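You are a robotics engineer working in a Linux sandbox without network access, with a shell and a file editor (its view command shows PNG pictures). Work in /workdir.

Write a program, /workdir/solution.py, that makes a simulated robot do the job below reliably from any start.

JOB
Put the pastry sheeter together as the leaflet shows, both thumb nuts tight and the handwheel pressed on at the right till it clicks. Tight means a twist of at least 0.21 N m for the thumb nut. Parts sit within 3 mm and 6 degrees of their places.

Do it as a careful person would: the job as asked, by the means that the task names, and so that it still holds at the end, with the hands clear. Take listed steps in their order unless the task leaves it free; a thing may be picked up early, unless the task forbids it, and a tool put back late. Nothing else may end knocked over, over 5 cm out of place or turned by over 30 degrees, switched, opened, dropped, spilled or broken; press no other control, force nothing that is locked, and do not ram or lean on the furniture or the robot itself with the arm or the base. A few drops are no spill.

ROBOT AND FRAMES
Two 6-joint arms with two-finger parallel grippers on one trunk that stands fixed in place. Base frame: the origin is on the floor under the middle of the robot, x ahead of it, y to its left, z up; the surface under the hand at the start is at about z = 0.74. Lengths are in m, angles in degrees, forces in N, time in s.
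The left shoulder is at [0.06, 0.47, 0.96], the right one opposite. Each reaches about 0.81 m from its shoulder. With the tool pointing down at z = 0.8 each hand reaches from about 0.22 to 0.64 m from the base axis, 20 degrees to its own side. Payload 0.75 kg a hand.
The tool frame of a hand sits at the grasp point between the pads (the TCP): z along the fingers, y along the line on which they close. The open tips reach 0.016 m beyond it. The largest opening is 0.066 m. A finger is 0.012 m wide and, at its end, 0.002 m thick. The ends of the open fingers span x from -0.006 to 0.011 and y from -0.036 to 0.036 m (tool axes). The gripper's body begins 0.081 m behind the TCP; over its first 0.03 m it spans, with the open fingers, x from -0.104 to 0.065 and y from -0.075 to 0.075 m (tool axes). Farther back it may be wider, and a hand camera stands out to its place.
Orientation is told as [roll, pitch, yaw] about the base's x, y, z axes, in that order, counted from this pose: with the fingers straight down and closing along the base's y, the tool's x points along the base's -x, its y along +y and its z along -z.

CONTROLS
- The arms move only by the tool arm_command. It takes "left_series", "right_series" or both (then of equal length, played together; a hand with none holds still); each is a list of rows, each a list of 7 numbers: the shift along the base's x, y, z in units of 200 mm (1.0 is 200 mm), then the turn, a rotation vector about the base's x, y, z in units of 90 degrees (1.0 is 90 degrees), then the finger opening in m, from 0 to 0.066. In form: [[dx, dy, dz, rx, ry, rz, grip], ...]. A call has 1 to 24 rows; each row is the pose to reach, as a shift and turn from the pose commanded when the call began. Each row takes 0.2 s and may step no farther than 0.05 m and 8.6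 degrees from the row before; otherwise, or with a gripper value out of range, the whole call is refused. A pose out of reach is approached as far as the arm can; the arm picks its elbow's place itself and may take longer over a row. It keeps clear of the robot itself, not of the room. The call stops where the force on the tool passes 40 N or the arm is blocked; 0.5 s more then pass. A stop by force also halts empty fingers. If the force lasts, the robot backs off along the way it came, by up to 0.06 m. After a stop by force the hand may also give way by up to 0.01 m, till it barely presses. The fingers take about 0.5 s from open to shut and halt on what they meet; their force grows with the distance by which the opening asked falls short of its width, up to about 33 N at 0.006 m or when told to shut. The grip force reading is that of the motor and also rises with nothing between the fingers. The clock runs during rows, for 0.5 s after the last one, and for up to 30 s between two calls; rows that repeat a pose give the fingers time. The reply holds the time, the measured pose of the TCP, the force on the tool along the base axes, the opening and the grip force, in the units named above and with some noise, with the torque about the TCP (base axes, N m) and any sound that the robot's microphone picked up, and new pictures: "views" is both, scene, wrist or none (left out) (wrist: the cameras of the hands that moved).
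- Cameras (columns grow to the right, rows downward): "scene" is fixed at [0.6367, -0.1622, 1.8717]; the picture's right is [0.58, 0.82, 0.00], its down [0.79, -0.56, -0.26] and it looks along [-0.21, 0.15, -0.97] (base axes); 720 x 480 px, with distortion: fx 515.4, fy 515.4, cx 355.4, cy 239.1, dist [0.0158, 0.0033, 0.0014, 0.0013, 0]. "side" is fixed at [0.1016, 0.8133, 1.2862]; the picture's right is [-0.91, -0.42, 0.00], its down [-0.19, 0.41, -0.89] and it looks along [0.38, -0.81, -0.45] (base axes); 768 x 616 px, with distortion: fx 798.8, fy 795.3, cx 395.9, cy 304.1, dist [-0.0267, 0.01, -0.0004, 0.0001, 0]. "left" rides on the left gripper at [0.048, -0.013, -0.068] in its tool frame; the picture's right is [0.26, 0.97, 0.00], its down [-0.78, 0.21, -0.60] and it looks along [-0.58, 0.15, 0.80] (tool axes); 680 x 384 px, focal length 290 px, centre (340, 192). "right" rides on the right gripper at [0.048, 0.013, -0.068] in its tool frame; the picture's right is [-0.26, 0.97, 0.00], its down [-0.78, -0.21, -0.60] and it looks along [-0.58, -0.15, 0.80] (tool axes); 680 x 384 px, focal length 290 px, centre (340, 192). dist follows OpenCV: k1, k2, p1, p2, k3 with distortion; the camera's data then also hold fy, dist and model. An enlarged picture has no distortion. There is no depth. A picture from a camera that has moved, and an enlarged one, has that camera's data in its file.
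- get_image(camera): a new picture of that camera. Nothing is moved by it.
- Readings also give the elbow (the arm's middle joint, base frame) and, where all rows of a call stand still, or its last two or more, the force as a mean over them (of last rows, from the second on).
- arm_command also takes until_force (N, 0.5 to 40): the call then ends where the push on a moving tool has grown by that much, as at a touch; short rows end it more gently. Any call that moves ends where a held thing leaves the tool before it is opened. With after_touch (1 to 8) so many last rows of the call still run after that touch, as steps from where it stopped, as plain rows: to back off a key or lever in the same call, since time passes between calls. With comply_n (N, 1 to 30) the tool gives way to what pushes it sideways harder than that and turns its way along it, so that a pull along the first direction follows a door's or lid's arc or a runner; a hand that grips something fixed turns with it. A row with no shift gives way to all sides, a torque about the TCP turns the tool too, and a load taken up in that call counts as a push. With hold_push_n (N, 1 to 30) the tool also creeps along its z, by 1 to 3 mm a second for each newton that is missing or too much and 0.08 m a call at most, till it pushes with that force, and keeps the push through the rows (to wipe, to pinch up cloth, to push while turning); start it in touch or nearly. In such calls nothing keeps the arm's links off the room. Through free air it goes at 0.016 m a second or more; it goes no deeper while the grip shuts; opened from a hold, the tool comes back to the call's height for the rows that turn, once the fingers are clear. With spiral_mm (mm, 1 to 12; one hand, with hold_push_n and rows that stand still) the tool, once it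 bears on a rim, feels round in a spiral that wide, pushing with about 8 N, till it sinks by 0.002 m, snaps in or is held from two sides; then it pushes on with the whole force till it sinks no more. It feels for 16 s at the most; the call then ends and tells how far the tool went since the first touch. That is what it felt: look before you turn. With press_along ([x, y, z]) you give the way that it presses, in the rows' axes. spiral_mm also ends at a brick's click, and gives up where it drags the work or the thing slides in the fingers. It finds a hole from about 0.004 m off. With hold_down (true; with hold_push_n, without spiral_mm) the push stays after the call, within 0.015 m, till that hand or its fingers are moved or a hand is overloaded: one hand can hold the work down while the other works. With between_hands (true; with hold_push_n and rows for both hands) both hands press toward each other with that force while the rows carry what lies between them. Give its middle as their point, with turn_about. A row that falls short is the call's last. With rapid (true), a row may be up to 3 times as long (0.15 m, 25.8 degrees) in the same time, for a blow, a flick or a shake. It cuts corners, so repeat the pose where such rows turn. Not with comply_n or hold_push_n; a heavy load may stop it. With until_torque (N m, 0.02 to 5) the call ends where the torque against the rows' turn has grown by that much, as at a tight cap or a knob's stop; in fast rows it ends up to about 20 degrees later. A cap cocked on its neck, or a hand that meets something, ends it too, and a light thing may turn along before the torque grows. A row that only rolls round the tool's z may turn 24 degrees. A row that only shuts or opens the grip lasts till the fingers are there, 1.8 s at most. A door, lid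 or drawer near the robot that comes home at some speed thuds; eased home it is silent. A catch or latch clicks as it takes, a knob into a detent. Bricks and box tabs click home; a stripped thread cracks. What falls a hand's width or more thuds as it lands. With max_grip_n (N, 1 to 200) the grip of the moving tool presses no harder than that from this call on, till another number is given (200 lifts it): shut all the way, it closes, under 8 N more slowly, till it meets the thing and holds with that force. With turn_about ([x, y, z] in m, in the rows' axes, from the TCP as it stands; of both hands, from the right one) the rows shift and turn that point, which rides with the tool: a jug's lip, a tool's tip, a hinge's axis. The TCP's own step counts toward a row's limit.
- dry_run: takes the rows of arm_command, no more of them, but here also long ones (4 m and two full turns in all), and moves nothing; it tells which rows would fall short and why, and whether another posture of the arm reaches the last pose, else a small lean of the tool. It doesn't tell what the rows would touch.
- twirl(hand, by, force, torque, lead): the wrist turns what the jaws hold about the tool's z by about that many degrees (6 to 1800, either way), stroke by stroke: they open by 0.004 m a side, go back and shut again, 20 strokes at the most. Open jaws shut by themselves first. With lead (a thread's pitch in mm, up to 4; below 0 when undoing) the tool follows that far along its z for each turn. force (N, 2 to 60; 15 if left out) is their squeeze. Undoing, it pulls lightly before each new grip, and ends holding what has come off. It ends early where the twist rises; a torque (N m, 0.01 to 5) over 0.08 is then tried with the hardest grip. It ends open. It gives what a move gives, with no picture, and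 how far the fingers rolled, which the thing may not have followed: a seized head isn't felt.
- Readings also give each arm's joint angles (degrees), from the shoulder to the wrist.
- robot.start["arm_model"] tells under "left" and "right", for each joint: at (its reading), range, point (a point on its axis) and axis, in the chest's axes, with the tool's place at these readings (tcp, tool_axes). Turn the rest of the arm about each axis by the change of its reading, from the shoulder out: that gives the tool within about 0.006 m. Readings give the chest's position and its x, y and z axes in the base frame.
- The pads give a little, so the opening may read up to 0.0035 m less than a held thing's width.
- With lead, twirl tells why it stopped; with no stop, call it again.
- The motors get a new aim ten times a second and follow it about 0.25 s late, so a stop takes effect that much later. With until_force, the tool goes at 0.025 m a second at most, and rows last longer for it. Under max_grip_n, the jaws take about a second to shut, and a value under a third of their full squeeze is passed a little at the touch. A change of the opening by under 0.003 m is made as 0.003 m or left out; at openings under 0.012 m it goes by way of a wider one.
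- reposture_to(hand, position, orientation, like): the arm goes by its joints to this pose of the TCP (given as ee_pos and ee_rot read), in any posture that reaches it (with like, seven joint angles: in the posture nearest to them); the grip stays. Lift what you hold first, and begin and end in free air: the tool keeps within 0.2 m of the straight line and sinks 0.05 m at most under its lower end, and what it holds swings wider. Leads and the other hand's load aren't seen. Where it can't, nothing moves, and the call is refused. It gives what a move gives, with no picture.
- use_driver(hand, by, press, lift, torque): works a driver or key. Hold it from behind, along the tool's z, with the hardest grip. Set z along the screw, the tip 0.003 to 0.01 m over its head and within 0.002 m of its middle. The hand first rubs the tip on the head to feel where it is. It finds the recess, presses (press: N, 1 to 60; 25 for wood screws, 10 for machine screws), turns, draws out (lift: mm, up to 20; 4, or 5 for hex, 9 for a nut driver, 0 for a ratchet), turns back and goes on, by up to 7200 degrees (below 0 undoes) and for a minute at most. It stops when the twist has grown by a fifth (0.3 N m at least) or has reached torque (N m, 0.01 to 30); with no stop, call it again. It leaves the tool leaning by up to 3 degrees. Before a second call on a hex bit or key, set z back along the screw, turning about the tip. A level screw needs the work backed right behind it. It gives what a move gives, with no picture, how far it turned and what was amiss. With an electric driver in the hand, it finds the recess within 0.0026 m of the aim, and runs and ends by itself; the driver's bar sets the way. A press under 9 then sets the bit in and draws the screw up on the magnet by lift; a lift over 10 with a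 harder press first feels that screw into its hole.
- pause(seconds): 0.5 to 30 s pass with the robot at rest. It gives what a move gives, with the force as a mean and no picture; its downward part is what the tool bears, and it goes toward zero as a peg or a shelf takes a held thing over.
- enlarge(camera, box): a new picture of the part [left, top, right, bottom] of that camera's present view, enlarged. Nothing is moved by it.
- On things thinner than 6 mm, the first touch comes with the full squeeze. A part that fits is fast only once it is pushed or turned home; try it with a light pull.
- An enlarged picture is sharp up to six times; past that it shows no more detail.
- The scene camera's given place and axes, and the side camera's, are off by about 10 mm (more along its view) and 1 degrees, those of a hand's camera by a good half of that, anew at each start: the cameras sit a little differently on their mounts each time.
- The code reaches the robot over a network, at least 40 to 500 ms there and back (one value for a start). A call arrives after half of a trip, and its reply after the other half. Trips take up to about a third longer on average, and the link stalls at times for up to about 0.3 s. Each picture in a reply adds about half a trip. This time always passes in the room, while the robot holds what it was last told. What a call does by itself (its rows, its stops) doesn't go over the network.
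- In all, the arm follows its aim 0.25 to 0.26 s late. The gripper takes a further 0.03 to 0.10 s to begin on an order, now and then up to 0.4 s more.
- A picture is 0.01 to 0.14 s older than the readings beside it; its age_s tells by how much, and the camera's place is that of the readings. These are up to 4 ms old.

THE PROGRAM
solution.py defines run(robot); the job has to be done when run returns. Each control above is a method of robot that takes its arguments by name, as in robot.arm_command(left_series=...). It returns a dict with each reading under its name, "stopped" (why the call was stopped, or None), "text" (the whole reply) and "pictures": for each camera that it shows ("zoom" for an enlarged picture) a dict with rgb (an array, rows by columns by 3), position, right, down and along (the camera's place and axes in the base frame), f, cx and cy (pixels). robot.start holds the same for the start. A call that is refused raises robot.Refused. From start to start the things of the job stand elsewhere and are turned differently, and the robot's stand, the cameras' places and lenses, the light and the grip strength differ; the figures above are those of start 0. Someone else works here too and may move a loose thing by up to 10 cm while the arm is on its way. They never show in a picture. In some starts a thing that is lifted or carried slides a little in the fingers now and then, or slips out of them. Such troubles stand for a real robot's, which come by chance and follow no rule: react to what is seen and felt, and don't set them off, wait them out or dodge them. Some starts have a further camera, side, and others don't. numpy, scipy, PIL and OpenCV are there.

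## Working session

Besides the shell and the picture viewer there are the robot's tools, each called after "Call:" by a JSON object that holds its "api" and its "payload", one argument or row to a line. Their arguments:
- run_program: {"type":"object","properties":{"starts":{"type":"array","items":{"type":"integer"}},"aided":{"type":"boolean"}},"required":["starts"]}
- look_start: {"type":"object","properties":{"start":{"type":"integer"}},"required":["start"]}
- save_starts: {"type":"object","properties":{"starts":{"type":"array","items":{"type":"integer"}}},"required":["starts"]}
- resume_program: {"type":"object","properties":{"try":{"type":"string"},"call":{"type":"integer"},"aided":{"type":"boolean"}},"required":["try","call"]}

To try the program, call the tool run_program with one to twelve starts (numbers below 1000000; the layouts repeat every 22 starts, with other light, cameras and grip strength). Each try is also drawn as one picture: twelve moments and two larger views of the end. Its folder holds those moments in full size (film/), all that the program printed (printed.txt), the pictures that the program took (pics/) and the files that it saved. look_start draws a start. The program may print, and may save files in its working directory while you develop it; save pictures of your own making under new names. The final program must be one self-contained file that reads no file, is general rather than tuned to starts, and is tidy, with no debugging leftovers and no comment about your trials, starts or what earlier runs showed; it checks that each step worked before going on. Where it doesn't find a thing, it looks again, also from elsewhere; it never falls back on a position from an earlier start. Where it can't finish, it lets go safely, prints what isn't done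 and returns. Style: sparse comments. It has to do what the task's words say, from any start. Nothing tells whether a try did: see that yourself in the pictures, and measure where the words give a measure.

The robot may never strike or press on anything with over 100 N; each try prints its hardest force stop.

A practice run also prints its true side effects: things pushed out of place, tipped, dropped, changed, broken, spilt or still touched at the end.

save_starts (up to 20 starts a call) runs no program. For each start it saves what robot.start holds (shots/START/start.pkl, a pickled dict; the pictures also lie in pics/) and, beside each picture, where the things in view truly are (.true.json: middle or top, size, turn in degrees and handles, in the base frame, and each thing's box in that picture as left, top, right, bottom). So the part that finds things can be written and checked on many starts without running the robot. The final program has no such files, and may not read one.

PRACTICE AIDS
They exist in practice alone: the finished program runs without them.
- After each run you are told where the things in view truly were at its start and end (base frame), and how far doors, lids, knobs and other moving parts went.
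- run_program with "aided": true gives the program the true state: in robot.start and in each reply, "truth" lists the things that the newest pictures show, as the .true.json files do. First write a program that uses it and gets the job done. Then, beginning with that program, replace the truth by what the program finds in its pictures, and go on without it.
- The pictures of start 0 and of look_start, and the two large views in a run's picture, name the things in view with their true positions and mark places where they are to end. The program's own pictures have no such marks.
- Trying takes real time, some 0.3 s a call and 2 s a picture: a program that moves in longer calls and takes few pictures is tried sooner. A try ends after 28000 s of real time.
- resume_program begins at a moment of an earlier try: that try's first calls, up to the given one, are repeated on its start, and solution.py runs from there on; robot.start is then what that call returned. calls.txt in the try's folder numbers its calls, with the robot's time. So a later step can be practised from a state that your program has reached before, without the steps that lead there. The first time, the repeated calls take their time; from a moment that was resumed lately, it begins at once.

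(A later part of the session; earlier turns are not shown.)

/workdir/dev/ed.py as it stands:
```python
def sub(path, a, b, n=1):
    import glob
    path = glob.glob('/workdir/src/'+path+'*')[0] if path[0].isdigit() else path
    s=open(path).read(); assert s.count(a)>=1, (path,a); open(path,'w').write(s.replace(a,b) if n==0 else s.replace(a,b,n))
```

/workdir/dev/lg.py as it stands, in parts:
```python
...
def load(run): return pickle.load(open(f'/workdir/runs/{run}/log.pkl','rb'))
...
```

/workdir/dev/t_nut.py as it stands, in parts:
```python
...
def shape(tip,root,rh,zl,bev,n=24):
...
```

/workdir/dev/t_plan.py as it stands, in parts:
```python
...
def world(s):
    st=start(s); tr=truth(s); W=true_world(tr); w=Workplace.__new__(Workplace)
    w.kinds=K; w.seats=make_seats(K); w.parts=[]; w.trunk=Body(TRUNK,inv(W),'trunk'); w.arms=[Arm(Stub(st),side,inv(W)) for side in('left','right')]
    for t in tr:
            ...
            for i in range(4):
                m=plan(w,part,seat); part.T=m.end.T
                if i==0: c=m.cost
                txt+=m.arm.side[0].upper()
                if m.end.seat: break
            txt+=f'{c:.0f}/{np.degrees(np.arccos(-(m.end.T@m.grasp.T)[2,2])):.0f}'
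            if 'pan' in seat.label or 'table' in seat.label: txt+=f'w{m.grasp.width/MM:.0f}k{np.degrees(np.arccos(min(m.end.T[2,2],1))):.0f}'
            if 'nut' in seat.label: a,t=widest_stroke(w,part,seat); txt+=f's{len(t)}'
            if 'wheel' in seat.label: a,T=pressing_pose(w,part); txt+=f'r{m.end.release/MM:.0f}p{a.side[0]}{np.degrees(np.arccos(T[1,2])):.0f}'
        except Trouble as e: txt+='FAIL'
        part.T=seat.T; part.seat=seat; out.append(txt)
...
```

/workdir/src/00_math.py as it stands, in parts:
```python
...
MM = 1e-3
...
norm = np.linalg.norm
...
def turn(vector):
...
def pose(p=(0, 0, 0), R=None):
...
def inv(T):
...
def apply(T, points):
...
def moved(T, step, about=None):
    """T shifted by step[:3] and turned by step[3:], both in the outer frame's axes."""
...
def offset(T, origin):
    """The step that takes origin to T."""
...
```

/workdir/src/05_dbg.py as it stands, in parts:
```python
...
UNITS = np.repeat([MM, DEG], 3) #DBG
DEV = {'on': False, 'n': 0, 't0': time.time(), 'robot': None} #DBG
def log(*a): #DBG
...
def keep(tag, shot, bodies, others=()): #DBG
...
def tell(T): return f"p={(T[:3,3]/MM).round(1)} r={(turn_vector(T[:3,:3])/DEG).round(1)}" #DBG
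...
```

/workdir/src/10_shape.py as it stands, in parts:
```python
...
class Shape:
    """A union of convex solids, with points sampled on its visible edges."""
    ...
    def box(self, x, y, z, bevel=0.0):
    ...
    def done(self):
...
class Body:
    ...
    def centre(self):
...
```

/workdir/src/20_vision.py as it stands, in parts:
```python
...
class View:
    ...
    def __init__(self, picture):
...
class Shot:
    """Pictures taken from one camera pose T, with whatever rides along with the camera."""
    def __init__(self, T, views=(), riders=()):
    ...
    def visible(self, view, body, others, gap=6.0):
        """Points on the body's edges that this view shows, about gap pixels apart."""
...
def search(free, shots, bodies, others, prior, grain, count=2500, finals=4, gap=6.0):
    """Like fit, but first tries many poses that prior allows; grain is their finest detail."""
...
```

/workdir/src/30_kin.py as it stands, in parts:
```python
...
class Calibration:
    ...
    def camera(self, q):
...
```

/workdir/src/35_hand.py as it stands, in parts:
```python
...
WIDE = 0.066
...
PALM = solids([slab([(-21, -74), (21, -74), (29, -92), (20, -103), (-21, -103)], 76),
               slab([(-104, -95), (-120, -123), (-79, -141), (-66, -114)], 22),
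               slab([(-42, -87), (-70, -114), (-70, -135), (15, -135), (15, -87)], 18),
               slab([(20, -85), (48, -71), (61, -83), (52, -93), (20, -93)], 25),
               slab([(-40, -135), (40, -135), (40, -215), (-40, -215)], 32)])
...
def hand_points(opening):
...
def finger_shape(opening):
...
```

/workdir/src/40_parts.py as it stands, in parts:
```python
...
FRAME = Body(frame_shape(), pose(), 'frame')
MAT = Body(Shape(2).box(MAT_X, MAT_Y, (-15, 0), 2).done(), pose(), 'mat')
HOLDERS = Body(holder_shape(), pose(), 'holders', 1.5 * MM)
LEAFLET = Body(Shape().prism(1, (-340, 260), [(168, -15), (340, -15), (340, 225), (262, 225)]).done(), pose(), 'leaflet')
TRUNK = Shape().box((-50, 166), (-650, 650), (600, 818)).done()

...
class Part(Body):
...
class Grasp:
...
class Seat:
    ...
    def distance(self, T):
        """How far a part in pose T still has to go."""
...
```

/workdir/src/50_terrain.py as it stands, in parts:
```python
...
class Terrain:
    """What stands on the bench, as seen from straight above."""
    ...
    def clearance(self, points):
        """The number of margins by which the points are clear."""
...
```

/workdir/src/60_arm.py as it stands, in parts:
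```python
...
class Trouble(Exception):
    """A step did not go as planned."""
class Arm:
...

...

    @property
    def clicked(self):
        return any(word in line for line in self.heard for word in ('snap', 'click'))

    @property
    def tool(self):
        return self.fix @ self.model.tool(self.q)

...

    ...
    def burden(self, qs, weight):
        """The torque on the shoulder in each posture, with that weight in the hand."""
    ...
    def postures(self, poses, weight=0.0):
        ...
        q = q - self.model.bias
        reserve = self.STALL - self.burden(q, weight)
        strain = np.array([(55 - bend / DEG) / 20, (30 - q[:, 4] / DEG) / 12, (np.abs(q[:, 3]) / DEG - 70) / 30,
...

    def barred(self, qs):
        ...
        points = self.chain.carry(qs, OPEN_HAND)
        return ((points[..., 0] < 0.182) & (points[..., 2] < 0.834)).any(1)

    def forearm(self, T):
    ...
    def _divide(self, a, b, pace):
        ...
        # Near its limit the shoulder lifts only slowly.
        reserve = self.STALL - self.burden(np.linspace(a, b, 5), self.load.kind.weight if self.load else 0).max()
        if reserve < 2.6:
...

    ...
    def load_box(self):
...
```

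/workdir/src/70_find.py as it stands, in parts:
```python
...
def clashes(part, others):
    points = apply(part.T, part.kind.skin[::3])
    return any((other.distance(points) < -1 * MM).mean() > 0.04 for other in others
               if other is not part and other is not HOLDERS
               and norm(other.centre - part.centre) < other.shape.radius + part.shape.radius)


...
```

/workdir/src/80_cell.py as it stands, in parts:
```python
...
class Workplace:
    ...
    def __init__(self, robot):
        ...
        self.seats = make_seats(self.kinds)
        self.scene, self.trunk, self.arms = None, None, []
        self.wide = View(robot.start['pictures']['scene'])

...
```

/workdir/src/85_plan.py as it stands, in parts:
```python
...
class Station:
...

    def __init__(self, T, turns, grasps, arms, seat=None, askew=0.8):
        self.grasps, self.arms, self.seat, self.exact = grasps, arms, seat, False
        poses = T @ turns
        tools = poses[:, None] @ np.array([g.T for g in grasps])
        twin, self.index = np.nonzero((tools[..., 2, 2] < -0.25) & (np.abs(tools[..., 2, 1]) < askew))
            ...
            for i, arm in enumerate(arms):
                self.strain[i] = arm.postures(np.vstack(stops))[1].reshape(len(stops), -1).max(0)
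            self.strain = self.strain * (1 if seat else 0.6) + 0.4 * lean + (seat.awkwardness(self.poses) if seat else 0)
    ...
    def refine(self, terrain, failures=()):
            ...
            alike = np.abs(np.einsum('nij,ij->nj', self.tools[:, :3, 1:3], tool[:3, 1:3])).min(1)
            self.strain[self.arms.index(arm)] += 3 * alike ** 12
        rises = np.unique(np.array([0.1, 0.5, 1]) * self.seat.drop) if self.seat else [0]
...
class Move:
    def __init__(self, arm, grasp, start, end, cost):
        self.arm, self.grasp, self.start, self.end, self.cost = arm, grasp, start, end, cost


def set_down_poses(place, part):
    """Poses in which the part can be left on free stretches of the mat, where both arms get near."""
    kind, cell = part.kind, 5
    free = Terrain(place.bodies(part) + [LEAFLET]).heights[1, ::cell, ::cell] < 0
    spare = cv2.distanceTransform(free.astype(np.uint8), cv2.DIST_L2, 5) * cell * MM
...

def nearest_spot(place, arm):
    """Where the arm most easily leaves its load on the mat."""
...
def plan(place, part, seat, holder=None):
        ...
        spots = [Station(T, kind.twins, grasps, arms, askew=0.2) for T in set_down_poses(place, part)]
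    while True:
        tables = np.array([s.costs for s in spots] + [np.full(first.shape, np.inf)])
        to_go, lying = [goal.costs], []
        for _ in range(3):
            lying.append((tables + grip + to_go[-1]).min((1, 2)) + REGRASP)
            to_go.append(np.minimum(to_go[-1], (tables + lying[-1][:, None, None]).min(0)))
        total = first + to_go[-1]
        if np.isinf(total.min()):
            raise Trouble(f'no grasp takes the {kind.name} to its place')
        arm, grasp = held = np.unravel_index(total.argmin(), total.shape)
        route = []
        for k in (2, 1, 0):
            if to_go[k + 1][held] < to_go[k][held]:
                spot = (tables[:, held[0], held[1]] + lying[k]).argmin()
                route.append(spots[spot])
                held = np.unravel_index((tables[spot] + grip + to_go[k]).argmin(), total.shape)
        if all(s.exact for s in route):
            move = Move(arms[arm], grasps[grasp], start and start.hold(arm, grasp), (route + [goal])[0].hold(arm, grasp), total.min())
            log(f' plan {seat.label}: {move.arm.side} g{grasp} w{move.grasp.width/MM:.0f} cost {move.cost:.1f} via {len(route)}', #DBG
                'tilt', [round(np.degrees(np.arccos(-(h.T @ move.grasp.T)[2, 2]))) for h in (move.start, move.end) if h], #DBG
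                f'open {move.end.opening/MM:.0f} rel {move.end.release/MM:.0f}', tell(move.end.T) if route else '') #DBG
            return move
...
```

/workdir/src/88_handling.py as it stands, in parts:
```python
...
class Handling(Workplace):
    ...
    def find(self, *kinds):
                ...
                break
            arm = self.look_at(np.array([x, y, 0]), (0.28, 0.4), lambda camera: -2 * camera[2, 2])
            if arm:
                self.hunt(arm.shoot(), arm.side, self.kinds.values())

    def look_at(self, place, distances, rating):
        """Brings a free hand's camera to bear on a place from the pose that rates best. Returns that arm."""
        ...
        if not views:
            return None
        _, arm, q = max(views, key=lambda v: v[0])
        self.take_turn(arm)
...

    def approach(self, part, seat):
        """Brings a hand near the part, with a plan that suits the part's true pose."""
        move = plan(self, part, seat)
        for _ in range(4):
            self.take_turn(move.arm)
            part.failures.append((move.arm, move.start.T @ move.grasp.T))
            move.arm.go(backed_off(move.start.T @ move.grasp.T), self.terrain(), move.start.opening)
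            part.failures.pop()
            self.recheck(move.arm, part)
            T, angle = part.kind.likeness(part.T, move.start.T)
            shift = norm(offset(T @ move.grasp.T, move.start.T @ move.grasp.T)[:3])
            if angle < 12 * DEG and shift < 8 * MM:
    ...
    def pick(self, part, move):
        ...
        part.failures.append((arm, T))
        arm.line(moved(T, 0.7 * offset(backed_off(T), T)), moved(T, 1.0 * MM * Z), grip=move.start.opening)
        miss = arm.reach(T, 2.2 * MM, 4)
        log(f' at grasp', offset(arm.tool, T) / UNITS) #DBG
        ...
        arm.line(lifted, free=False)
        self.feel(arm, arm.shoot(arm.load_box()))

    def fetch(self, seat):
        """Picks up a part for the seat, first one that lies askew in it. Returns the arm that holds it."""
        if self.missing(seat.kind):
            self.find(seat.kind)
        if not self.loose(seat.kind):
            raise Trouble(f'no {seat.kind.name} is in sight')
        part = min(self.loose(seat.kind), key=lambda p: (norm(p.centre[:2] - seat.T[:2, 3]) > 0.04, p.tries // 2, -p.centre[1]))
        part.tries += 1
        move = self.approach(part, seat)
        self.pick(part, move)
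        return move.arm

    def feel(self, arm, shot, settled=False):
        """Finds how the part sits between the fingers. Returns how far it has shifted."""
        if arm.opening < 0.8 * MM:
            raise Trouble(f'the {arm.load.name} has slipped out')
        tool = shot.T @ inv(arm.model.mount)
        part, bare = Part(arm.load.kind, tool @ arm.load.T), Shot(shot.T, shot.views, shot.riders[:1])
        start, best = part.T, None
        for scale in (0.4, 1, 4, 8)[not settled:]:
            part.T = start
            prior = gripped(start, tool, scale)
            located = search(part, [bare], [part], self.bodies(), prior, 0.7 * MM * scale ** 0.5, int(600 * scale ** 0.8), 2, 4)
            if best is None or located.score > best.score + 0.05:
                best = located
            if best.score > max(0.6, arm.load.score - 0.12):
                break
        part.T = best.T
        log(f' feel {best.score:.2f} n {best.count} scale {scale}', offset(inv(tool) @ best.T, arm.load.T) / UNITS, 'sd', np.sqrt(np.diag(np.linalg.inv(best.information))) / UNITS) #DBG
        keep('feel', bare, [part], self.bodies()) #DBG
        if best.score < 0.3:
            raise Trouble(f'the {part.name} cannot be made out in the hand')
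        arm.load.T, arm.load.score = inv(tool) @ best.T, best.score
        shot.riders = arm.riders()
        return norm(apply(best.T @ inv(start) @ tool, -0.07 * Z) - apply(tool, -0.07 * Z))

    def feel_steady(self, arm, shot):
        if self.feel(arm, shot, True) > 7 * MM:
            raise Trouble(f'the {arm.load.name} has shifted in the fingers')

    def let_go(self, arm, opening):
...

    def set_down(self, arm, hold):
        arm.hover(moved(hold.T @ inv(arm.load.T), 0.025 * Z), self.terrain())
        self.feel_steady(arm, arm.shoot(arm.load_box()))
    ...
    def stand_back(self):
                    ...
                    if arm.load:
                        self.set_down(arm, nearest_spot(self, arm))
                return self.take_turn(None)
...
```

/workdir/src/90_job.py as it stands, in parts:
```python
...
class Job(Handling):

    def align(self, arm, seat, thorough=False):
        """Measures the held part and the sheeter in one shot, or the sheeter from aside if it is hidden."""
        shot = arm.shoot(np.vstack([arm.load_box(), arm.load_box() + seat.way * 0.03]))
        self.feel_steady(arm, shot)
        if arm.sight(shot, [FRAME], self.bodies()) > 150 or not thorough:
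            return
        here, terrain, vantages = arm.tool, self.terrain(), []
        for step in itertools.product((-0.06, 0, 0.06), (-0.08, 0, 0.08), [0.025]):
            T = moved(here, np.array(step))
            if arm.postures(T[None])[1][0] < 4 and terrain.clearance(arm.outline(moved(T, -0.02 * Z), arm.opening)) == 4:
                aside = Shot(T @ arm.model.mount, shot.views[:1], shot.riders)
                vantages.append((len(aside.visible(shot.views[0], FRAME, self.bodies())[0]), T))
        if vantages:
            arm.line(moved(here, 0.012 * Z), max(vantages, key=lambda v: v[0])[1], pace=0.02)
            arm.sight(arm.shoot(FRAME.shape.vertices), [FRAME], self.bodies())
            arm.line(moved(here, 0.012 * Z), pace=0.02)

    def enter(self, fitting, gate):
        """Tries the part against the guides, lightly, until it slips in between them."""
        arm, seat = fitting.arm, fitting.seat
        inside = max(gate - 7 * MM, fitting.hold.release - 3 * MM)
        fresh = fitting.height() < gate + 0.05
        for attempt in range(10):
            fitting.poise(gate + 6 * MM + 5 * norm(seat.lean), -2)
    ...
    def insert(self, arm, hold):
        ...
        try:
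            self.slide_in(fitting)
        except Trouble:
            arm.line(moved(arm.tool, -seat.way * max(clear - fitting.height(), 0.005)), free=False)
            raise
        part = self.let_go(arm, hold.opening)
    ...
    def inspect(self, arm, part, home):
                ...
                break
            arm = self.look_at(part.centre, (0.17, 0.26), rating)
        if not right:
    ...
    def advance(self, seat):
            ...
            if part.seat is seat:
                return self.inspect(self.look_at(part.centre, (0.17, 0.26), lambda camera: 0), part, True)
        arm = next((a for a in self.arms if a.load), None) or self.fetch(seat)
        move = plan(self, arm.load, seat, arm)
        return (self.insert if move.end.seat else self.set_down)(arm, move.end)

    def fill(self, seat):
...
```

```bash
cd /workdir && cp -r src src_bak_ctx_$(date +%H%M) && cat > /tmp/e1.py <<'EOF'
import sys; sys.path.insert(0,'dev')
from ed import sub
# weight
sub('60', '''    @property
    def shoulder(self):''', '''    @property
    def weight(self):
        return self.load.kind.weight if self.load else 0.0

    @property
    def shoulder(self):''')
sub('60', "reserve = self.STALL - self.burden(q, weight)", "reserve = self.STALL - self.burden(q, max(weight, self.weight))")
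sub('60', "self.burden(np.linspace(a, b, 5), self.load.kind.weight if self.load else 0).max()", "self.burden(np.linspace(a, b, 5), self.weight).max()")
sub('60', "return ((points[..., 0] < 0.182) & (points[..., 2] < 0.834)).any(1)", "return ((points[..., 0] < 0.182) & (np.abs(points[..., 1]) < 0.604) & (points[..., 2] < 0.834)).any(1)")
sub('40', "TRUNK = Shape().box((-50, 166), (-650, 650), (600, 818)).done()", "TRUNK = Shape().box((-50, 170), (-592, 592), (600, 822)).done()")
sub('70', '''    return any((other.distance(points) < -1 * MM).mean() > 0.04 for other in others
''', '''    return any((other.distance(points) < (-3 if other is MAT else -1) * MM).mean() > 0.04 for other in [MAT, *others]
''')
sub('85', '''    def __init__(self, T, turns, grasps, arms, seat=None, askew=0.8):
        self.grasps, self.arms, self.seat, self.exact = grasps, arms, seat, False
        poses = T @ turns
''', '''    def __init__(self, kind, T, grasps, arms, seat=None, askew=0.8):
        self.grasps, self.arms, self.seat, self.exact = grasps, arms, seat, False
        poses = T @ (seat.turns if seat else kind.twins)
''')
sub('85', "arm.postures(np.vstack(stops))[1]", "arm.postures(np.vstack(stops), kind.weight)[1]")
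sub('85', "+= 3 * alike ** 12", "+= 4 * alike ** 12")
sub('85', "Terrain(place.bodies(part) + [LEAFLET])", "Terrain(place.bodies(part) + [LEAFLET] + place.reserved)")
import re
s=open('src/85_plan.py').read()
a=s.index('def nearest_spot'); b=s.index('    while True:\n        tables')
s=s[:a]+'''def plan(place, part, seat, holder=None, ignore=()):
    """The next move that brings the part towards its seat, by way of the mat if need be, or None.

    Without a seat the part is only put aside. With a holder it is in that arm's hand already."""
    kind, arms, terrain = part.kind, place.arms, place.terrain(part, *ignore)
    grasps = kind.grasps + ([Grasp(inv(holder.load.T), holder.width, 0)] if holder else [])
    grip, never = np.array([g.cost for g in grasps]), np.full((len(arms), len(grasps)), np.inf)
    goal = seat and Station(kind, seat.T, grasps, arms, seat).refine(terrain, seat.failures)
    if holder:
        start, first = None, never.copy()
        first[arms.index(holder), -1] = 0
    else:
        start = Station(kind, part.T, grasps, arms).refine(terrain, part.failures)
        first = start.costs + grip
    spots = []
    if np.isfinite(first).any() and (not goal or (first + goal.costs).min() > first.min() + (grip + goal.costs).min() + REGRASP):
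        spots = [Station(kind, T, grasps, arms, askew=0.2 if goal else 0.3) for T in set_down_poses(place, part)]
'''+s[b:]
open('src/85_plan.py','w').write(s)
sub('85', '''        tables = np.array([s.costs for s in spots] + [np.full(first.shape, np.inf)])
        to_go, lying = [goal.costs], []
        for _ in range(3):
            lying.append((tables + grip + to_go[-1]).min((1, 2)) + REGRASP)
''', '''        tables = np.array([s.costs for s in spots] + [never])
        to_go, lying = [goal.costs if goal else never], []
        for _ in range(3):
            lying.append((tables + grip + (to_go[-1] if goal else 0)).min((1, 2)) + REGRASP)
''')
sub('85', '''            raise Trouble(f'no grasp takes the {kind.name} to its place')
''', '''            return None
''')
sub('80', "self.scene, self.trunk, self.arms = None, None, []", "self.scene, self.trunk, self.arms, self.reserved = None, None, [], []")
EOF
python3 /tmp/e1.py && cat src/35_hand.py && sed -n 1,59p src/20_vision.py
```

```text
# ---------------------------------------------------------------- the gripper's shape

WIDE = 0.066
TIP = np.array([3, 0, 15]) * MM
FINGER = [(16, -2.2, 8.2, 0, 1.5), (-34, -21.5, 21, 5.3, 24.3), (-47, -26.5, 27, 6.6, 27.8),
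          (-58, -28, 27.5, 7.8, 27.8), (-74, -19.5, 19.5, 8, 27.8)]


def skin(solids, spacing):
    """Points spread over the surfaces of convex solids."""
    points = []
    for corners in solids:
        for a, b, c in corners[ConvexHull(corners).simplices]:
            n = int(max(norm(b - a), norm(c - a), norm(c - b)) / spacing * 1.5) + 1
            i, j = np.nonzero(np.add.outer(np.arange(n + 1), np.arange(n + 1)) <= n)
            points.append(a + np.outer(i / n, b - a) + np.outer(j / n, c - a))
    points = np.vstack(list(solids) + points)
    return points[np.sort(np.unique(np.round(points / spacing), axis=0, return_index=True)[1])]


def finger_corners(sections):
    return np.array([(x, y, z) for z, x0, x1, y0, y1 in sections for x in (x0, x1) for y in (y0, y1)]) * MM


def slab(outline, half):
    return np.array([(x, y, z) for x, z in outline for y in (-half, half)]) * MM


def solids(corners):
    s = Shape()
    for points in corners:
        s.solid(points / MM)
    return s.done()


PALM = solids([slab([(-21, -74), (21, -74), (29, -92), (20, -103), (-21, -103)], 76),
               slab([(-104, -95), (-120, -123), (-79, -141), (-66, -114)], 22),
               slab([(-42, -87), (-70, -114), (-70, -135), (15, -135), (15, -87)], 18),
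               slab([(20, -85), (48, -71), (61, -83), (52, -93), (20, -93)], 25),
               slab([(-40, -135), (40, -135), (40, -215), (-40, -215)], 32)])
FOREARM = solids([slab([(-35, -25), (35, -25), (35, 320), (-35, 320)], 35)])
FINGER_POINTS = np.vstack([skin([finger_corners(FINGER[:2])], 2.8 * MM),
                           skin([finger_corners(FINGER[1:])], 6 * MM)])
PALM_POINTS = skin(PALM.corners, 9 * MM)


def hand_points(opening):
    finger = FINGER_POINTS + Y * opening / 2
    return np.vstack([finger, finger * [1, -1, 1], PALM_POINTS])


HAND_CORNERS = hand_points(0.02)[ConvexHull(hand_points(0.02)).vertices]
OPEN_HAND = np.vstack([hand_points(WIDE)[ConvexHull(hand_points(WIDE)).vertices], hand_points(WIDE)[::37]])


@functools.cache
def finger_shape(opening):
    corners = finger_corners(FINGER) + Y * opening / 2
    return solids([corners, corners * [1, -1, 1]])


# ---------------------------------------------------------------- pictures and edge fitting

class View:
    """One picture as a pinhole image."""

    def __init__(self, picture):
        self.rgb, self.f = picture['rgb'], float(picture['f'])
        self.c = np.array([picture['cx'], picture['cy']], float)
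        self.size = np.array(self.rgb.shape[1::-1])
        if picture.get('dist') is not None:
            lens = np.array([[self.f, 0, self.c[0]], [0, picture['fy'], self.c[1]], [0, 0, 1]])
            ideal = np.array([[self.f, 0, self.c[0]], [0, self.f, self.c[1]], [0, 0, 1]])
            self.rgb = cv2.undistort(self.rgb, lens, np.asarray(picture['dist'], float), None, ideal)
        self.c -= 0.5
        self._levels, self._closeness = [], {}

    def level(self, k):
        if not self._levels:
            lifted = (self.rgb.astype(np.float32) + 12) ** 0.55 * 12
            self._levels = [cv2.GaussianBlur(lifted, (0, 0), 0.7)]
        while len(self._levels) <= k:
            self._levels.append(cv2.pyrDown(self._levels[-1]))
        return self._levels[k]

    def project(self, C):
        return C[..., :2] / np.maximum(C[..., 2:], 1e-4) * self.f + self.c

    def rays(self, uv):
        uv = np.asarray(uv, float)
        return np.concatenate([(uv - self.c) / self.f, np.ones(uv.shape[:-1] + (1,))], -1)

    def contains(self, uv, border=3):
        return ((uv > border) & (uv < self.size - 1 - border)).all(-1)

    def closeness(self, k):
        """For eight directions, how near each pixel of pyramid level k is to such an edge."""
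        if k not in self._closeness:
            image = self.level(k)
            gx, gy = (cv2.Sobel(image, cv2.CV_32F, *d, scale=0.125) for d in ((1, 0), (0, 1)))
            xx, yy, xy = (gx * gx).sum(2), (gy * gy).sum(2), (gx * gy).sum(2)
            angle, size = 0.5 * np.arctan2(2 * xy, xx - yy), np.sqrt(xx + yy)
            dx, dy = ((size * trig(angle) * 50).astype(np.int16) for trig in (np.cos, np.sin))
            floor = max(2.2, 2.8 * np.median(size)) * 50
            edge = cv2.Canny(dx, dy, floor, 1.6 * floor, L2gradient=True) > 0
            maps = []
            for b in range(8):
                along = edge & (np.abs((angle - b * np.pi / 8 + np.pi / 2) % np.pi - np.pi / 2) < 0.33)
                gap = cv2.distanceTransform((~along).astype(np.uint8), cv2.DIST_L2, 3)
                maps.append(np.pad(1 / (1 + (np.minimum(gap, 50) / 1.8) ** 2), 1, constant_values=0.15))
            self._closeness[k] = np.array(maps, np.float32)
        return self._closeness[k]

    def agreement(self, uv, tangent, k):
        """Mean closeness to image edges over the last axis of points with these directions."""
        maps = self.closeness(k)
        b = np.round(np.arctan2(-tangent[..., 0], tangent[..., 1]) * 8 / np.pi).astype(int) % 8
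        at = np.clip(uv / 2 ** k + 1.5, 0, np.array(maps.shape[:0:-1]) - 1).astype(int)
        return maps[b, at[..., 1], at[..., 0]].mean(-1)
```

```bash
cd /workdir && cat > /tmp/e2.py <<'EOF'
import sys; sys.path.insert(0,'dev')
from ed import sub
sub('85', "log(f' plan {seat.label}:", "log(f' plan {seat.label if seat else kind.name + \" aside\"}:")
sub('88', '''            arm = self.look_at(np.array([x, y, 0]), (0.28, 0.4), lambda camera: -2 * camera[2, 2])
''', '''            arm = self.look_at(np.array([x, y, 0]), (0.28, 0.4))
''')
sub('88', "def look_at(self, place, distances, rating):", "def look_at(self, place, distances=(0.17, 0.26), rating=lambda camera: -2 * camera[2, 2]):")
sub('88', '''    def approach(self, part, seat):
        """Brings a hand near the part, with a plan that suits the part's true pose."""
        move = plan(self, part, seat)
        for _ in range(4):
            self.take_turn(move.arm)
            part.failures.append((move.arm, move.start.T @ move.grasp.T))
            move.arm.go(backed_off(move.start.T @ move.grasp.T), self.terrain(), move.start.opening)
            part.failures.pop()
''', '''    def approach(self, part, seat, move):
        """Brings a hand near the part. Returns the move, or another that suits the part's true pose."""
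        for _ in range(4):
            if not move:
                break
            self.take_turn(move.arm)
            near, terrain = backed_off(move.start.tool), self.terrain()
            part.failures.append((move.arm, move.start.tool))
            move.arm.go(near, terrain, WIDE if terrain.clearance(apply(near, hand_points(WIDE))) == 4 else move.start.opening)
            part.failures.pop()
''')
sub('88', "shift = norm(offset(T @ move.grasp.T, move.start.T @ move.grasp.T)[:3])", "shift = norm(offset(T @ move.grasp.T, move.start.tool)[:3])")
sub('88', '''        arm.line(moved(T, 0.7 * offset(backed_off(T), T)), moved(T, 1.0 * MM * Z), grip=move.start.opening)
''', '''        arm.set_grip(move.start.opening)
        arm.line(moved(T, 0.7 * offset(backed_off(T), T)), moved(T, 1.0 * MM * Z))
''')
s=open('src/88_handling.py').read()
a=s.index('    def fetch'); b=s.index('    def feel_steady')
s=s[:a]+'''    def fetch(self, seat):
        """Picks up a part for the seat, first one that lies askew in it. Returns the arm that holds it."""
        self.reserved = []
        if self.missing(seat.kind):
            self.find(seat.kind)
        if not self.loose(seat.kind):
            raise Trouble(f'no {seat.kind.name} is in sight')
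        part = min(self.loose(seat.kind), key=lambda p: (norm(p.centre[:2] - seat.T[:2, 3]) > 0.04, p.tries // 2, -p.centre[1]))
        part.tries += 1
        move = plan(self, part, seat)
        if not move and (arm := self.look_at(part.centre)):
            self.recheck(arm, part)
            move = plan(self, part, seat)
        if not move:
            return self.make_room(part, seat)
        return self.pick(part, self.approach(part, seat, move))

    def make_room(self, part, seat):
        """Picks up a loose part that keeps the hands from this one. Returns the arm that holds it."""
        others = [p for p in self.parts if not p.seat and p is not part]
        for other in sorted(others, key=lambda p: norm(p.centre - part.centre) + 0.1 * (p.kind.holder is not None))[:5]:
            wanted = plan(self, part, seat, ignore=[other])
            if wanted:
                self.reserved = [Body(shape, wanted.start.tool) for shape in (PALM, finger_shape(WIDE))]
                if move := plan(self, other, None):
                    return self.pick(other, self.approach(other, None, move))
        raise Trouble(f'no grasp takes the {part.name} to its place')

    def feel(self, arm, shot, settled=False):
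        """Finds how the part sits between the fingers. Returns how far it has shifted."""
        if arm.opening < 0.8 * MM:
            raise Trouble(f'the {arm.load.name} has slipped out')
        tool = shot.T @ inv(arm.model.mount)
        part, shots = Part(arm.load.kind, tool @ arm.load.T), [Shot(shot.T, shot.views, shot.riders[:1])]
        if part.kind.long and norm(part.centre[:2]) < 0.12:
            shots.append(self.witness(arm))
        start, best = part.T, None
        for scale in (0.4, 1, 4, 8)[not settled:]:
            part.T = start
            prior = gripped(start, tool, scale)
            located = search(part, shots, [part], self.bodies(), prior, 0.7 * MM * scale ** 0.5, int(600 * scale ** 0.8), 2, 4)
            if best is None or located.evidence > best.evidence + 8 * scale ** 0.5 + 0.04 * best.count:
                best = located
            if best.score > max(0.6, arm.load.score - 0.12):
                break
        part.T = best.T
        log(f' feel {best.score:.2f} n {best.count} scale {scale}', offset(inv(tool) @ best.T, arm.load.T) / UNITS, 'sd', np.sqrt(np.diag(np.linalg.inv(best.information))) / UNITS) #DBG
        for s, tag in zip(shots, ('feel', 'witness')): keep(tag, s, [part], self.bodies()) #DBG
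        if best.score < 0.3 and (best.count > 100 or not part.kind.long):
            raise Trouble(f'the {part.name} cannot be made out in the hand')
        arm.load.T, arm.load.score = inv(tool) @ best.T, best.score
        return norm(apply(best.T @ inv(start) @ tool, -0.07 * Z) - apply(tool, -0.07 * Z))

'''+s[b:]
open('src/88_handling.py','w').write(s)
sub('88', '''        self.feel(arm, arm.shoot(arm.load_box()))

    def fetch''', '''        self.feel(arm, arm.shoot(arm.load_box()))
        return arm

    def fetch''')
sub('88', '''    def set_down(self, arm, hold):
        arm.hover(''', '''    def set_down(self, arm, move=None):
        """Leaves the load on the mat, where the move ends or else where that is easiest."""
        move = move or plan(self, arm.load, None, arm)
        if not move:
            raise Trouble(f'there is no room to leave the {arm.load.name}')
        hold = move.end
        arm.hover(''')
sub('88', "self.set_down(arm, nearest_spot(self, arm))", "self.set_down(arm)")
s=open('src/90_job.py').read()
a=s.index('    def align'); b=s.index('    def enter')
s=s[:a]+'''    def align(self, arm, seat, thorough=False):
        """Measures the sheeter and the held part in one shot, or the sheeter from aside if it is hidden."""
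        shot = arm.shoot(np.vstack([arm.load_box(), arm.load_box() + seat.way * 0.03]))
        if arm.sight(shot, [FRAME], self.bodies()) < 150 and thorough and self.peek(arm, shot):
            shot = arm.shoot(arm.load_box())
        self.feel_steady(arm, shot)

    def peek(self, arm, shot):
        """Steps aside to where the load hides least of the sheeter, sights that and comes back."""
        here, terrain, vantages = arm.tool, self.terrain(), []
        for step in itertools.product((-0.06, 0, 0.06), (-0.08, 0, 0.08), [0.025]):
            T = moved(here, np.array(step))
            if arm.postures(T[None])[1][0] < 4 and terrain.clearance(arm.outline(moved(T, -0.02 * Z), arm.opening)) == 4:
                aside = Shot(T @ arm.model.mount, shot.views[:1], shot.riders)
                vantages.append((len(aside.visible(shot.views[0], FRAME, self.bodies())[0]), T))
        if vantages:
            arm.line(moved(here, 0.012 * Z), max(vantages, key=lambda v: v[0])[1], pace=0.02)
            arm.sight(arm.shoot(FRAME.shape.vertices), [FRAME], self.bodies())
            arm.line(moved(here, 0.012 * Z), pace=0.02)
        return bool(vantages)

'''+s[b:]
open('src/90_job.py','w').write(s)
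sub('90', "for attempt in range(10):", "for attempt in range(6):")
sub('90', '''        try:
            self.slide_in(fitting)
        except Trouble:
''', '''        seat.failures.append((arm, hold.tool))
        try:
            self.slide_in(fitting)
        except Trouble:
''')
sub('90', "arm = self.look_at(part.centre, (0.17, 0.26), rating)", "arm = self.look_at(part.centre, rating=rating)")
sub('90', "self.look_at(part.centre, (0.17, 0.26), lambda camera: 0)", "self.look_at(part.centre)")
sub('90', '''        move = plan(self, arm.load, seat, arm)
        return (self.insert if move.end.seat else self.set_down)(arm, move.end)
''', '''        move = plan(self, arm.load, seat, arm) if arm.load.kind is seat.kind else None
        return self.insert(arm, move.end) if move and move.end.seat else self.set_down(arm, move)
''')
EOF
python3 /tmp/e2.py && python3 - <<'EOF'
s=open('/workdir/dev/t_plan.py').read()
s=s.replace("w.parts=[]; w.trunk","w.parts=[]; w.reserved=[]; w.trunk")
s=s.replace("m=plan(w,part,seat); part.T=m.end.T","""m=plan(w,part,seat)
                if not m:
                    for o in sorted([p for p in w.parts if not p.seat and p is not part], key=lambda p: norm(p.centre - part.centre) + 0.1 * (p.kind.holder is not None))[:5]:
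                        wanted=plan(w,part,seat,ignore=[o])
                        if wanted:
                            w.reserved=[Body(sh, wanted.start.tool) for sh in (PALM, finger_shape(WIDE))]; mv=plan(w,o,None); w.reserved=[]
                            if mv: txt+=f'[{o.name} {tell(o.T)}->{tell(mv.end.T)}]'; o.T=mv.end.T; m=plan(w,part,seat); break
                if not m: raise Trouble()
                part.T=m.end.T""")
open('/workdir/dev/t_plan.py','w').write(s)
EOF
cd dev && export OMP_NUM_THREADS=1 && (python3 t_plan.py 20 14 3 21 8 18 > /tmp/a.txt 2>&1 & python3 t_plan.py 1 2 9 0 4 5 > /tmp/b.txt 2>&1; wait; cat /tmp/a.txt /tmp/b.txt)
```

```text
20 R1/7w45k7 LR10/45 LR9/30 FAIL R3/30 R1/15 LR17/30 R3/45 LR8/0 R3/10w2k0 R3/20w2k0 R2/0 LR8/30 R1/40s11 R1/40s11 R5/60r2pr10 49s
14 R2/7w45k7 LR10/45 LR11/30 LR18/0 LR9/15 R1/15 LR22/0 LR9/45 R3/30 R3/0w2k0 R3/0w2k0 R4/45 R6/45 R1/30s11 RR11/60s11 R8/60r2pr10 47s
3 R2/7w45k7 R4/45 LR10/30 LR24/45 L3/60 R2/15 L12/52 L2/60 R1/30 R3/10w2k0 R2/0w2k0 R2/0 LR9/30 R1/30s11 R0/10s11 R5/60r2pr15 35s
21 R3/7w45k7 LR11/45 R3/30 LRR37/45 L4/60 R1/0 LR14/33 R4/30 R1/15 R4/20w2k0 R3/40w2k0 R2/0 LR8/45 R1/30s11 R1/20s11 R6/60r2pr15 37s
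8 R7/33w3k14 LL19/45 R4/45 L17/47 L2/30 LR9/30 L5/41 L1/30 R1/30 R18/23w2k12 R3/10w2k0 L4/45 L5/60 R2/50s11 R1/30s11 R4/60r2pr20 33s
18 R8/33w3k14 L2/45 LR11/30 L20/47 LL11/45 R2/30 L10/47 L2/30 R3/15 R13/23w2k12 R4/20w2k0 R5/45 LR17/60 R2/50s11 R1/30s11 R4/60r2pr20 30s
1 RL18/33w3k14 LL13/45 LR11/45 L12/47 L2/45 LR10/45 L4/33 L1/30 RR9/45 RL26/41w2k12 R4/30w2k0 L3/45 L4/60 R5/60s11 RR11/60s10 R4/60r2pr20 44s
2 R6/31w3k7 L2/45 LR10/30 L19/47 L2/30 R3/45 L5/41 L2/30 LR9/30 R12/23w2k12 R4/21w2k6 L4/45 L6/60 R2/50s11 R1/30s11 R4/60r2pr20 33s
9 R8/33w3k14 LL13/30 LR10/30 L12/47 L2/30 LR9/30 L3/33 L1/30 LR10/30 RL20/23w2k12 R10/18w56k12 L3/45 L2/45 R2/50s11 R1/30s11 R4/60r2pr20 49s
0 R5/31w3k7 L3/45 LR10/30 L13/47 L2/30 LR9/15 L6/33 L1/30 LR9/15 R6/21w2k6 R2/0w2k0 L4/45 L6/60 R2/50s11 R1/20s11 R4/60r2pr20 42s
4 R1/7w45k7 LR11/45 LR10/30 LR12/15 LR9/15 R1/15 L9/52 R1/15 R0/0 R3/10w2k0 R2/0w2k0 R2/0 R4/45 R1/20s11 R1/20s11 R11/45r5pr10 51s
5 R5/20w3k14 L3/45 LR10/30 L9/47 L2/30 LR9/15 L2/30 L1/30 LR8/30 R8/21w2k6 R3/40w2k0 L4/30 L1/45 R1/40s11 R1/20s11 R5/60r2pr20 45s
```

```bash
cd /workdir/dev && cat > t_20.py <<'EOF'
from t_plan import *
for s in map(int,sys.argv[1:]):
    w=world(s)
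    for seat in w.seats[:3]:
        p=max([p for p in w.parts if p.kind is seat.kind and not p.seat],key=lambda p:p.centre[1]); p.T=seat.T; p.seat=seat
    seat=w.seats[3]; part=[p for p in w.parts if p.kind is seat.kind][0]
    print(s,'shoulders',[(a.shoulder/MM).round() for a in w.arms])
    print([(p.name[:6],(p.centre/MM).round()[:2]) for p in w.parts if not p.seat and norm(p.centre-part.centre)<0.25])
    st=Station(part.kind,part.T,part.kind.grasps,w.arms)
    a=w.arms[0]; q,c=a.postures(st.tools,0); b=a.burden(q,4.8); ok=np.isfinite(c)
    print('n',len(st.tools),'able0',ok.sum(),'able',np.isfinite(st.strain[0]).sum(),'min burden',b[ok].min())
    ter=w.terrain(part); bare=Terrain([FRAME,HOLDERS,MAT,LEAFLET])
    for k in np.argsort(np.where(ok,b,99))[:400:25]:
        g=st.grasps[st.index[k]]; T=st.tools[k]
        print(f'b {b[k]:.2f} c {st.strain[0,k]:.1f} tilt {np.degrees(np.arccos(-T[2,2])):.0f} askew {T[2,1]:.2f} w {g.width/MM} room {room(ter,T,g.width)[0]} bare {room(bare,T,g.width)[0]} fore {ter.clearance(a.forearm(T))}', [p.name for p in w.parts if p is not part and norm(p.centre-part.centre)<0.25 and Terrain([p]).clearance(apply(T,hand_points(g.width+6*MM)))==0])
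EOF
OMP_NUM_THREADS=1 python3 t_20.py 20 21
```

```text
20 shoulders [array([-580.,  505.,  205.]), array([-353., -407.,  205.])]
[('gap bl', array([-151.,  117.])), ('gap bl', array([-184.,  234.])), ('top bl', array([-101.,  162.])), ('top bl', array([-47., 144.])), ('steel ', array([ 10., 282.])), ('wooden', array([ 90., 290.])), ('bridge', array([-74., 290.]))]
n 579 able0 143 able 134 min burden 11.475730885173345
b 11.48 c 2.7 tilt 52 askew -0.71 w 37.5 room inf bare 5.7 fore 4 ['bridge plate']
b 12.00 c 3.6 tilt 41 askew -0.50 w 37.0 room 1.9 bare 1.9 fore 4 []
b 12.13 c 4.6 tilt 52 askew -0.50 w 37.0 room 1.9 bare 1.9 fore 4 []
b 12.45 c 7.5 tilt 52 askew -0.71 w 37.0 room inf bare inf fore 4 ['bridge plate']
b 12.56 c 6.9 tilt 33 askew -0.26 w 37.5 room 0.2 bare 0.2 fore 4 []
b 12.70 c 8.0 tilt 21 askew -0.26 w 37.0 room 0.2 bare 0.2 fore 4 []
b 12.56 c inf tilt 61 askew 0.26 w 37.5 room 1.2 bare 0.2 fore 4 []
b 12.96 c inf tilt 15 askew 0.00 w 37.0 room 0 bare 0 fore 4 []
b 12.61 c inf tilt 41 askew -0.50 w 37.0 room inf bare 1.9 fore 4 ['wooden roller']
b 12.68 c inf tilt 52 askew -0.50 w 37.5 room inf bare 0.8999999999999999 fore 4 ['wooden roller']
b 12.40 c inf tilt 30 askew -0.50 w 37.0 room 1.9 bare 1.9 fore 4 []
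b 12.50 c inf tilt 33 askew 0.50 w 37.5 room 5.7 bare 0.8999999999999999 fore 4 []
b 12.18 c inf tilt 47 askew -0.71 w 37.0 room inf bare inf fore 4 ['wooden roller']
b 11.93 c inf tilt 52 askew 0.71 w 37.5 room inf bare 5.7 fore 4 ['wooden roller']
b 11.93 c inf tilt 52 askew -0.71 w 37.0 room inf bare inf fore 4 ['wooden roller']
b 12.15 c inf tilt 47 askew -0.71 w 37.5 room inf bare 5.7 fore 4 ['bridge plate']
21 shoulders [array([-497.,  564.,  205.]), array([-448., -375.,  205.])]
[('top bl', array([-119.,  120.])), ('top bl', array([-183.,  228.])), ('steel ', array([ 10., 282.])), ('wooden', array([ 90., 290.])), ('bridge', array([-74., 290.]))]
n 579 able0 250 able 248 min burden 10.391863222552715
b 10.39 c 2.4 tilt 60 askew 0.71 w 37.5 room inf bare inf fore 4 ['bridge plate']
b 10.76 c 1.3 tilt 33 askew -0.50 w 37.0 room 1.9 bare 1.9 fore 4 []
b 10.93 c 0.6 tilt 45 askew 0.71 w 37.5 room inf bare 1.9 fore 4 ['bridge plate']
b 11.17 c 0.7 tilt 30 askew -0.50 w 37.0 room 1.9 bare 1.9 fore 4 []
b 11.33 c 1.1 tilt 33 askew 0.26 w 37.5 room 0.2 bare 0.2 fore 4 []
b 11.59 c 2.1 tilt 45 askew 0.00 w 37.0 room 0 bare 0 fore 4 []
b 11.76 c 2.4 tilt 30 askew 0.00 w 37.0 room 0 bare 0 fore 4 []
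b 11.97 c 3.2 tilt 15 askew 0.00 w 37.0 room 0 bare 0 fore 4 []
b 12.17 c 5.1 tilt 41 askew -0.50 w 37.0 room 1.9 bare 1.9 fore 4 []
b 12.36 c 5.9 tilt 0 askew 0.00 w 37.0 room 0 bare 0 fore 4 []
b 12.59 c inf tilt 33 askew 0.26 w 37.5 room 0.2 bare 0.2 fore 4 []
b 12.36 c inf tilt 52 askew -0.71 w 37.0 room inf bare inf fore 4 ['wooden roller']
b 12.25 c inf tilt 47 askew 0.71 w 37.0 room inf bare inf fore 4 ['wooden roller']
b 12.00 c inf tilt 47 askew -0.71 w 37.5 room inf bare 5.7 fore 4 ['wooden roller']
b 12.23 c inf tilt 47 askew 0.71 w 37.5 room inf bare 5.7 fore 4 ['wooden roller']
b 12.57 c inf tilt 33 askew -0.50 w 37.5 room 1.9 bare 0.8999999999999999 fore 4 []
```

```bash
cd /workdir && cat > /tmp/e3.py <<'EOF'
import sys; sys.path.insert(0,'dev')
from ed import sub
sub('85', "def set_down_poses(place, part):", "def set_down_poses(place, part, ignore):")
sub('85', "Terrain(place.bodies(part) + [LEAFLET]", "Terrain(place.bodies(part, *ignore) + [LEAFLET]")
sub('85', "for T in set_down_poses(place, part)]", "for T in set_down_poses(place, part, ignore)]")
sub('85', '''        route = []
        for k in (2, 1, 0):
            if to_go[k + 1][held] < to_go[k][held]:
                spot = (tables[:, held[0], held[1]] + lying[k]).argmin()
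                route.append(spots[spot])
                held = np.unravel_index((tables[spot] + grip + to_go[k]).argmin(), total.shape)
        if all(s.exact for s in route):
            move = Move(arms[arm], grasps[grasp], start and start.hold(arm, grasp), (route + [goal])[0].hold(arm, grasp), total.min())
''', '''        route = [(start, held)]
        for k in (2, 1, 0):
            if to_go[k + 1][held] < to_go[k][held]:
                spot = (tables[:, held[0], held[1]] + lying[k]).argmin()
                route.append((spots[spot], held))
                held = np.unravel_index((tables[spot] + grip + (to_go[k] if goal else 0)).argmin(), total.shape)
                route.append((spots[spot], held))
        if all(station.exact for station, _ in route[1:]):
            holds = [station and station.hold(*how) for station, how in route + [(goal, held)]]
            move = Move(arms[arm], grasps[grasp], holds, total.min())
''')
sub('85', "via {len(route)}'", "via {len(route) // 2}', [round(float(s.costs[h]), 1) for s, h in route + [(goal, held)] if s]")
sub('85', "tell(move.end.T) if route else '')", "tell(move.end.T) if route[1:] else '')")
sub('85', '''    def __init__(self, arm, grasp, start, end, cost):
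        self.arm, self.grasp, self.start, self.end, self.cost = arm, grasp, start, end, cost
''', '''    """The first leg of a route, along which a part is taken and left at holds in turn."""

    def __init__(self, arm, grasp, holds, cost):
        self.arm, self.grasp, self.holds, self.cost = arm, grasp, holds, cost
        self.start, self.end = holds[:2]
''')
EOF
python3 /tmp/e3.py && cd dev && cat > t_21.py <<'EOF'
from t_plan import *
DEV['echo']=True
for s in map(int,sys.argv[1:]):
    w=world(s)
    for i,seat in enumerate(w.seats[:7]):
        p=max([p for p in w.parts if p.kind is seat.kind and not p.seat],key=lambda p:p.centre[1])
        if i in(3,6):
            print(s,seat.label)
            for ig in ([],[o for o in w.parts if not o.seat and o.kind.holder is None]):
                m=plan(w,p,seat,ignore=ig)
                if m: print('   burdens',[round(float(min(a.burden(a.postures(h.tool[None])[0],p.kind.weight)[0]+100*np.isinf(a.postures(h.tool[None])[1][0]) for a in w.arms)),1) for h in m.holds],[(h.T[:2,3]/MM).round() for h in m.holds[1:-1:2]])
        p.T=seat.T; p.seat=seat
EOF
export OMP_NUM_THREADS=1; (python3 t_21.py 20 21 > /tmp/a.txt 2>&1 & python3 t_21.py 3 14 > /tmp/b.txt 2>&1; wait; cat /tmp/a.txt /tmp/b.txt)
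```

```text
20 steel roller
Traceback (most recent call last):
  File "/workdir/dev/t_21.py", line 10, in <module>
    m=plan(w,p,seat,ignore=ig)
  File "/workdir/src/85_plan.py", line 181, in plan
    if not spot.exact:
           ^^^^^^^^^^
AttributeError: 'tuple' object has no attribute 'exact'
3 steel roller
Traceback (most recent call last):
  File "/workdir/dev/t_21.py", line 10, in <module>
    m=plan(w,p,seat,ignore=ig)
  File "/workdir/src/85_plan.py", line 181, in plan
    if not spot.exact:
           ^^^^^^^^^^
AttributeError: 'tuple' object has no attribute 'exact'
```

```bash
cd /workdir && python3 - <<'EOF'
import sys; sys.path.insert(0,'dev')
from ed import sub
sub('85', "        for spot in route:\n", "        for spot, _ in route[1:]:\n")
EOF
cd dev; export OMP_NUM_THREADS=1; (python3 t_21.py 20 21 > /tmp/a.txt 2>&1 & python3 t_21.py 3 14 > /tmp/b.txt 2>&1; wait; cat /tmp/a.txt /tmp/b.txt | cut -c1-170)
```

```text
20 steel roller
 plan steel roller: left g69 w38 cost 18.6 via 1 [4.2, 0.4, 4.7, 0.6] tilt [41, 30] open 50 rel 0 p=[-159.  132.   19.] r=[ 0.  0. 30.]
   burdens [11.9, 10.8, 12.2, 10.8] [array([-159.,  132.])]
20 wooden roller
 plan wooden roller: left g73 w38 cost 17.4 via 1 [7.1, 0.0, 0.4, 0.4] tilt [45, 0] open 50 rel 0 p=[-170.  185.   19.] r=[  0.   0. 150.]
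   burdens [12.1, 10.4, 10.7, 9.2] [array([-170.,  185.])]
 plan wooden roller: left g73 w38 cost 17.4 via 1 [7.1, 0.0, 0.4, 0.4] tilt [45, 0] open 50 rel 0 p=[-170.  180.   19.] r=[  0.   0. 150.]
   burdens [12.1, 10.4, 10.6, 9.2] [array([-170.,  180.])]
21 steel roller
 plan steel roller: left g57 w38 cost 36.5 via 2 [3.3, 1.2, 10.4, 0.4, 0.0, 2.0] tilt [33, 15] open 50 rel 0 p=[-140.  237.   19.] r=[  0.   0. 180.]
   burdens [11.7, 9.8, 12.8, 8.8, 7.3, 11.0] [array([-140.,  237.]), array([-106., -317.])]
 plan steel roller: left g3 w37 cost 16.5 via 1 [1.4, 0.5, 4.7, 1.5] tilt [33, 30] open 50 rel 0 p=[-140.  153.   19.] r=[0. 0. 0.]
   burdens [11.4, 10.9, 12.3, 10.7] [array([-140.,  153.])]
21 wooden roller
 plan wooden roller: left g71 w38 cost 13.8 via 1 [2.1, 0.2, 0.2, 1.8] tilt [33, 15] open 50 rel 0 p=[-170.  140.   19.] r=[  0.   0. -30.]
   burdens [11.3, 10.4, 10.6, 10.2] [array([-170.,  140.])]
 plan wooden roller: left g71 w38 cost 12.4 via 1 [2.1, 0.0, 0.4, 0.4] tilt [33, 15] open 50 rel 0 p=[-185.  170.   19.] r=[0. 0. 0.]
   burdens [11.3, 9.4, 10.5, 10.4] [array([-185.,  170.])]
3 steel roller
 plan steel roller: left g19 w37 cost 24.3 via 2 [1.2, 4.2, 2.1, 0.4, 0.0, 1.7] tilt [33, 30] open 43 rel 0 p=[-115.   83.   19.] r=[0. 0. 0.]
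   burdens [11.3, 11.7, 10.7, 8.5, 7.0, 10.7] [array([-115.,   83.]), array([ -89., -292.])]
 plan steel roller: left g3 w37 cost 15.0 via 1 [1.3, 0.4, 3.9, 1.0] tilt [33, 30] open 50 rel 0 p=[-135.  138.   19.] r=[0. 0. 0.]
   burdens [11.3, 10.8, 12.1, 10.7] [array([-135.,  138.])]
3 wooden roller
 plan wooden roller: left g59 w38 cost 12.0 via 0 [1.8, 7.7] tilt [41, 52] open 50 rel 6 
   burdens [11.2, 11.7] []
 plan wooden roller: left g59 w38 cost 12.0 via 0 [1.8, 7.7] tilt [41, 52] open 50 rel 6 
   burdens [11.2, 11.7] []
14 steel roller
 plan steel roller: left g68 w38 cost 18.2 via 1 [6.4, 1.2, 1.4, 0.4] tilt [41, 30] open 50 rel 0 p=[-169.  137.   19.] r=[ 0.  0. 30.]
   burdens [12.4, 11.3, 11.2, 10.5] [array([-169.,  137.])]
 plan steel roller: left g68 w38 cost 17.6 via 1 [6.4, 0.9, 1.1, 0.4] tilt [41, 30] open 50 rel 0 p=[-164.  147.   19.] r=[ 0.  0. 30.]
   burdens [12.4, 11.2, 11.4, 10.5] [array([-164.,  147.])]
14 wooden roller
 plan wooden roller: left g56 w38 cost 21.7 via 1 [9.8, 1.6, 0.0, 0.8] tilt [45, 0] open 50 rel 0 p=[-170.  140.   19.] r=[  -0.   -0. -150.]
   burdens [12.4, 10.9, 10.5, 9.9] [array([-170.,  140.])]
 plan wooden roller: left g56 w38 cost 20.7 via 1 [9.8, 0.1, 0.6, 0.8] tilt [45, 0] open 50 rel 0 p=[-185.  170.   19.] r=[  0.   0. 180.]
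   burdens [12.4, 10.8, 11.0, 9.9] [array([-185.,  170.])]
```

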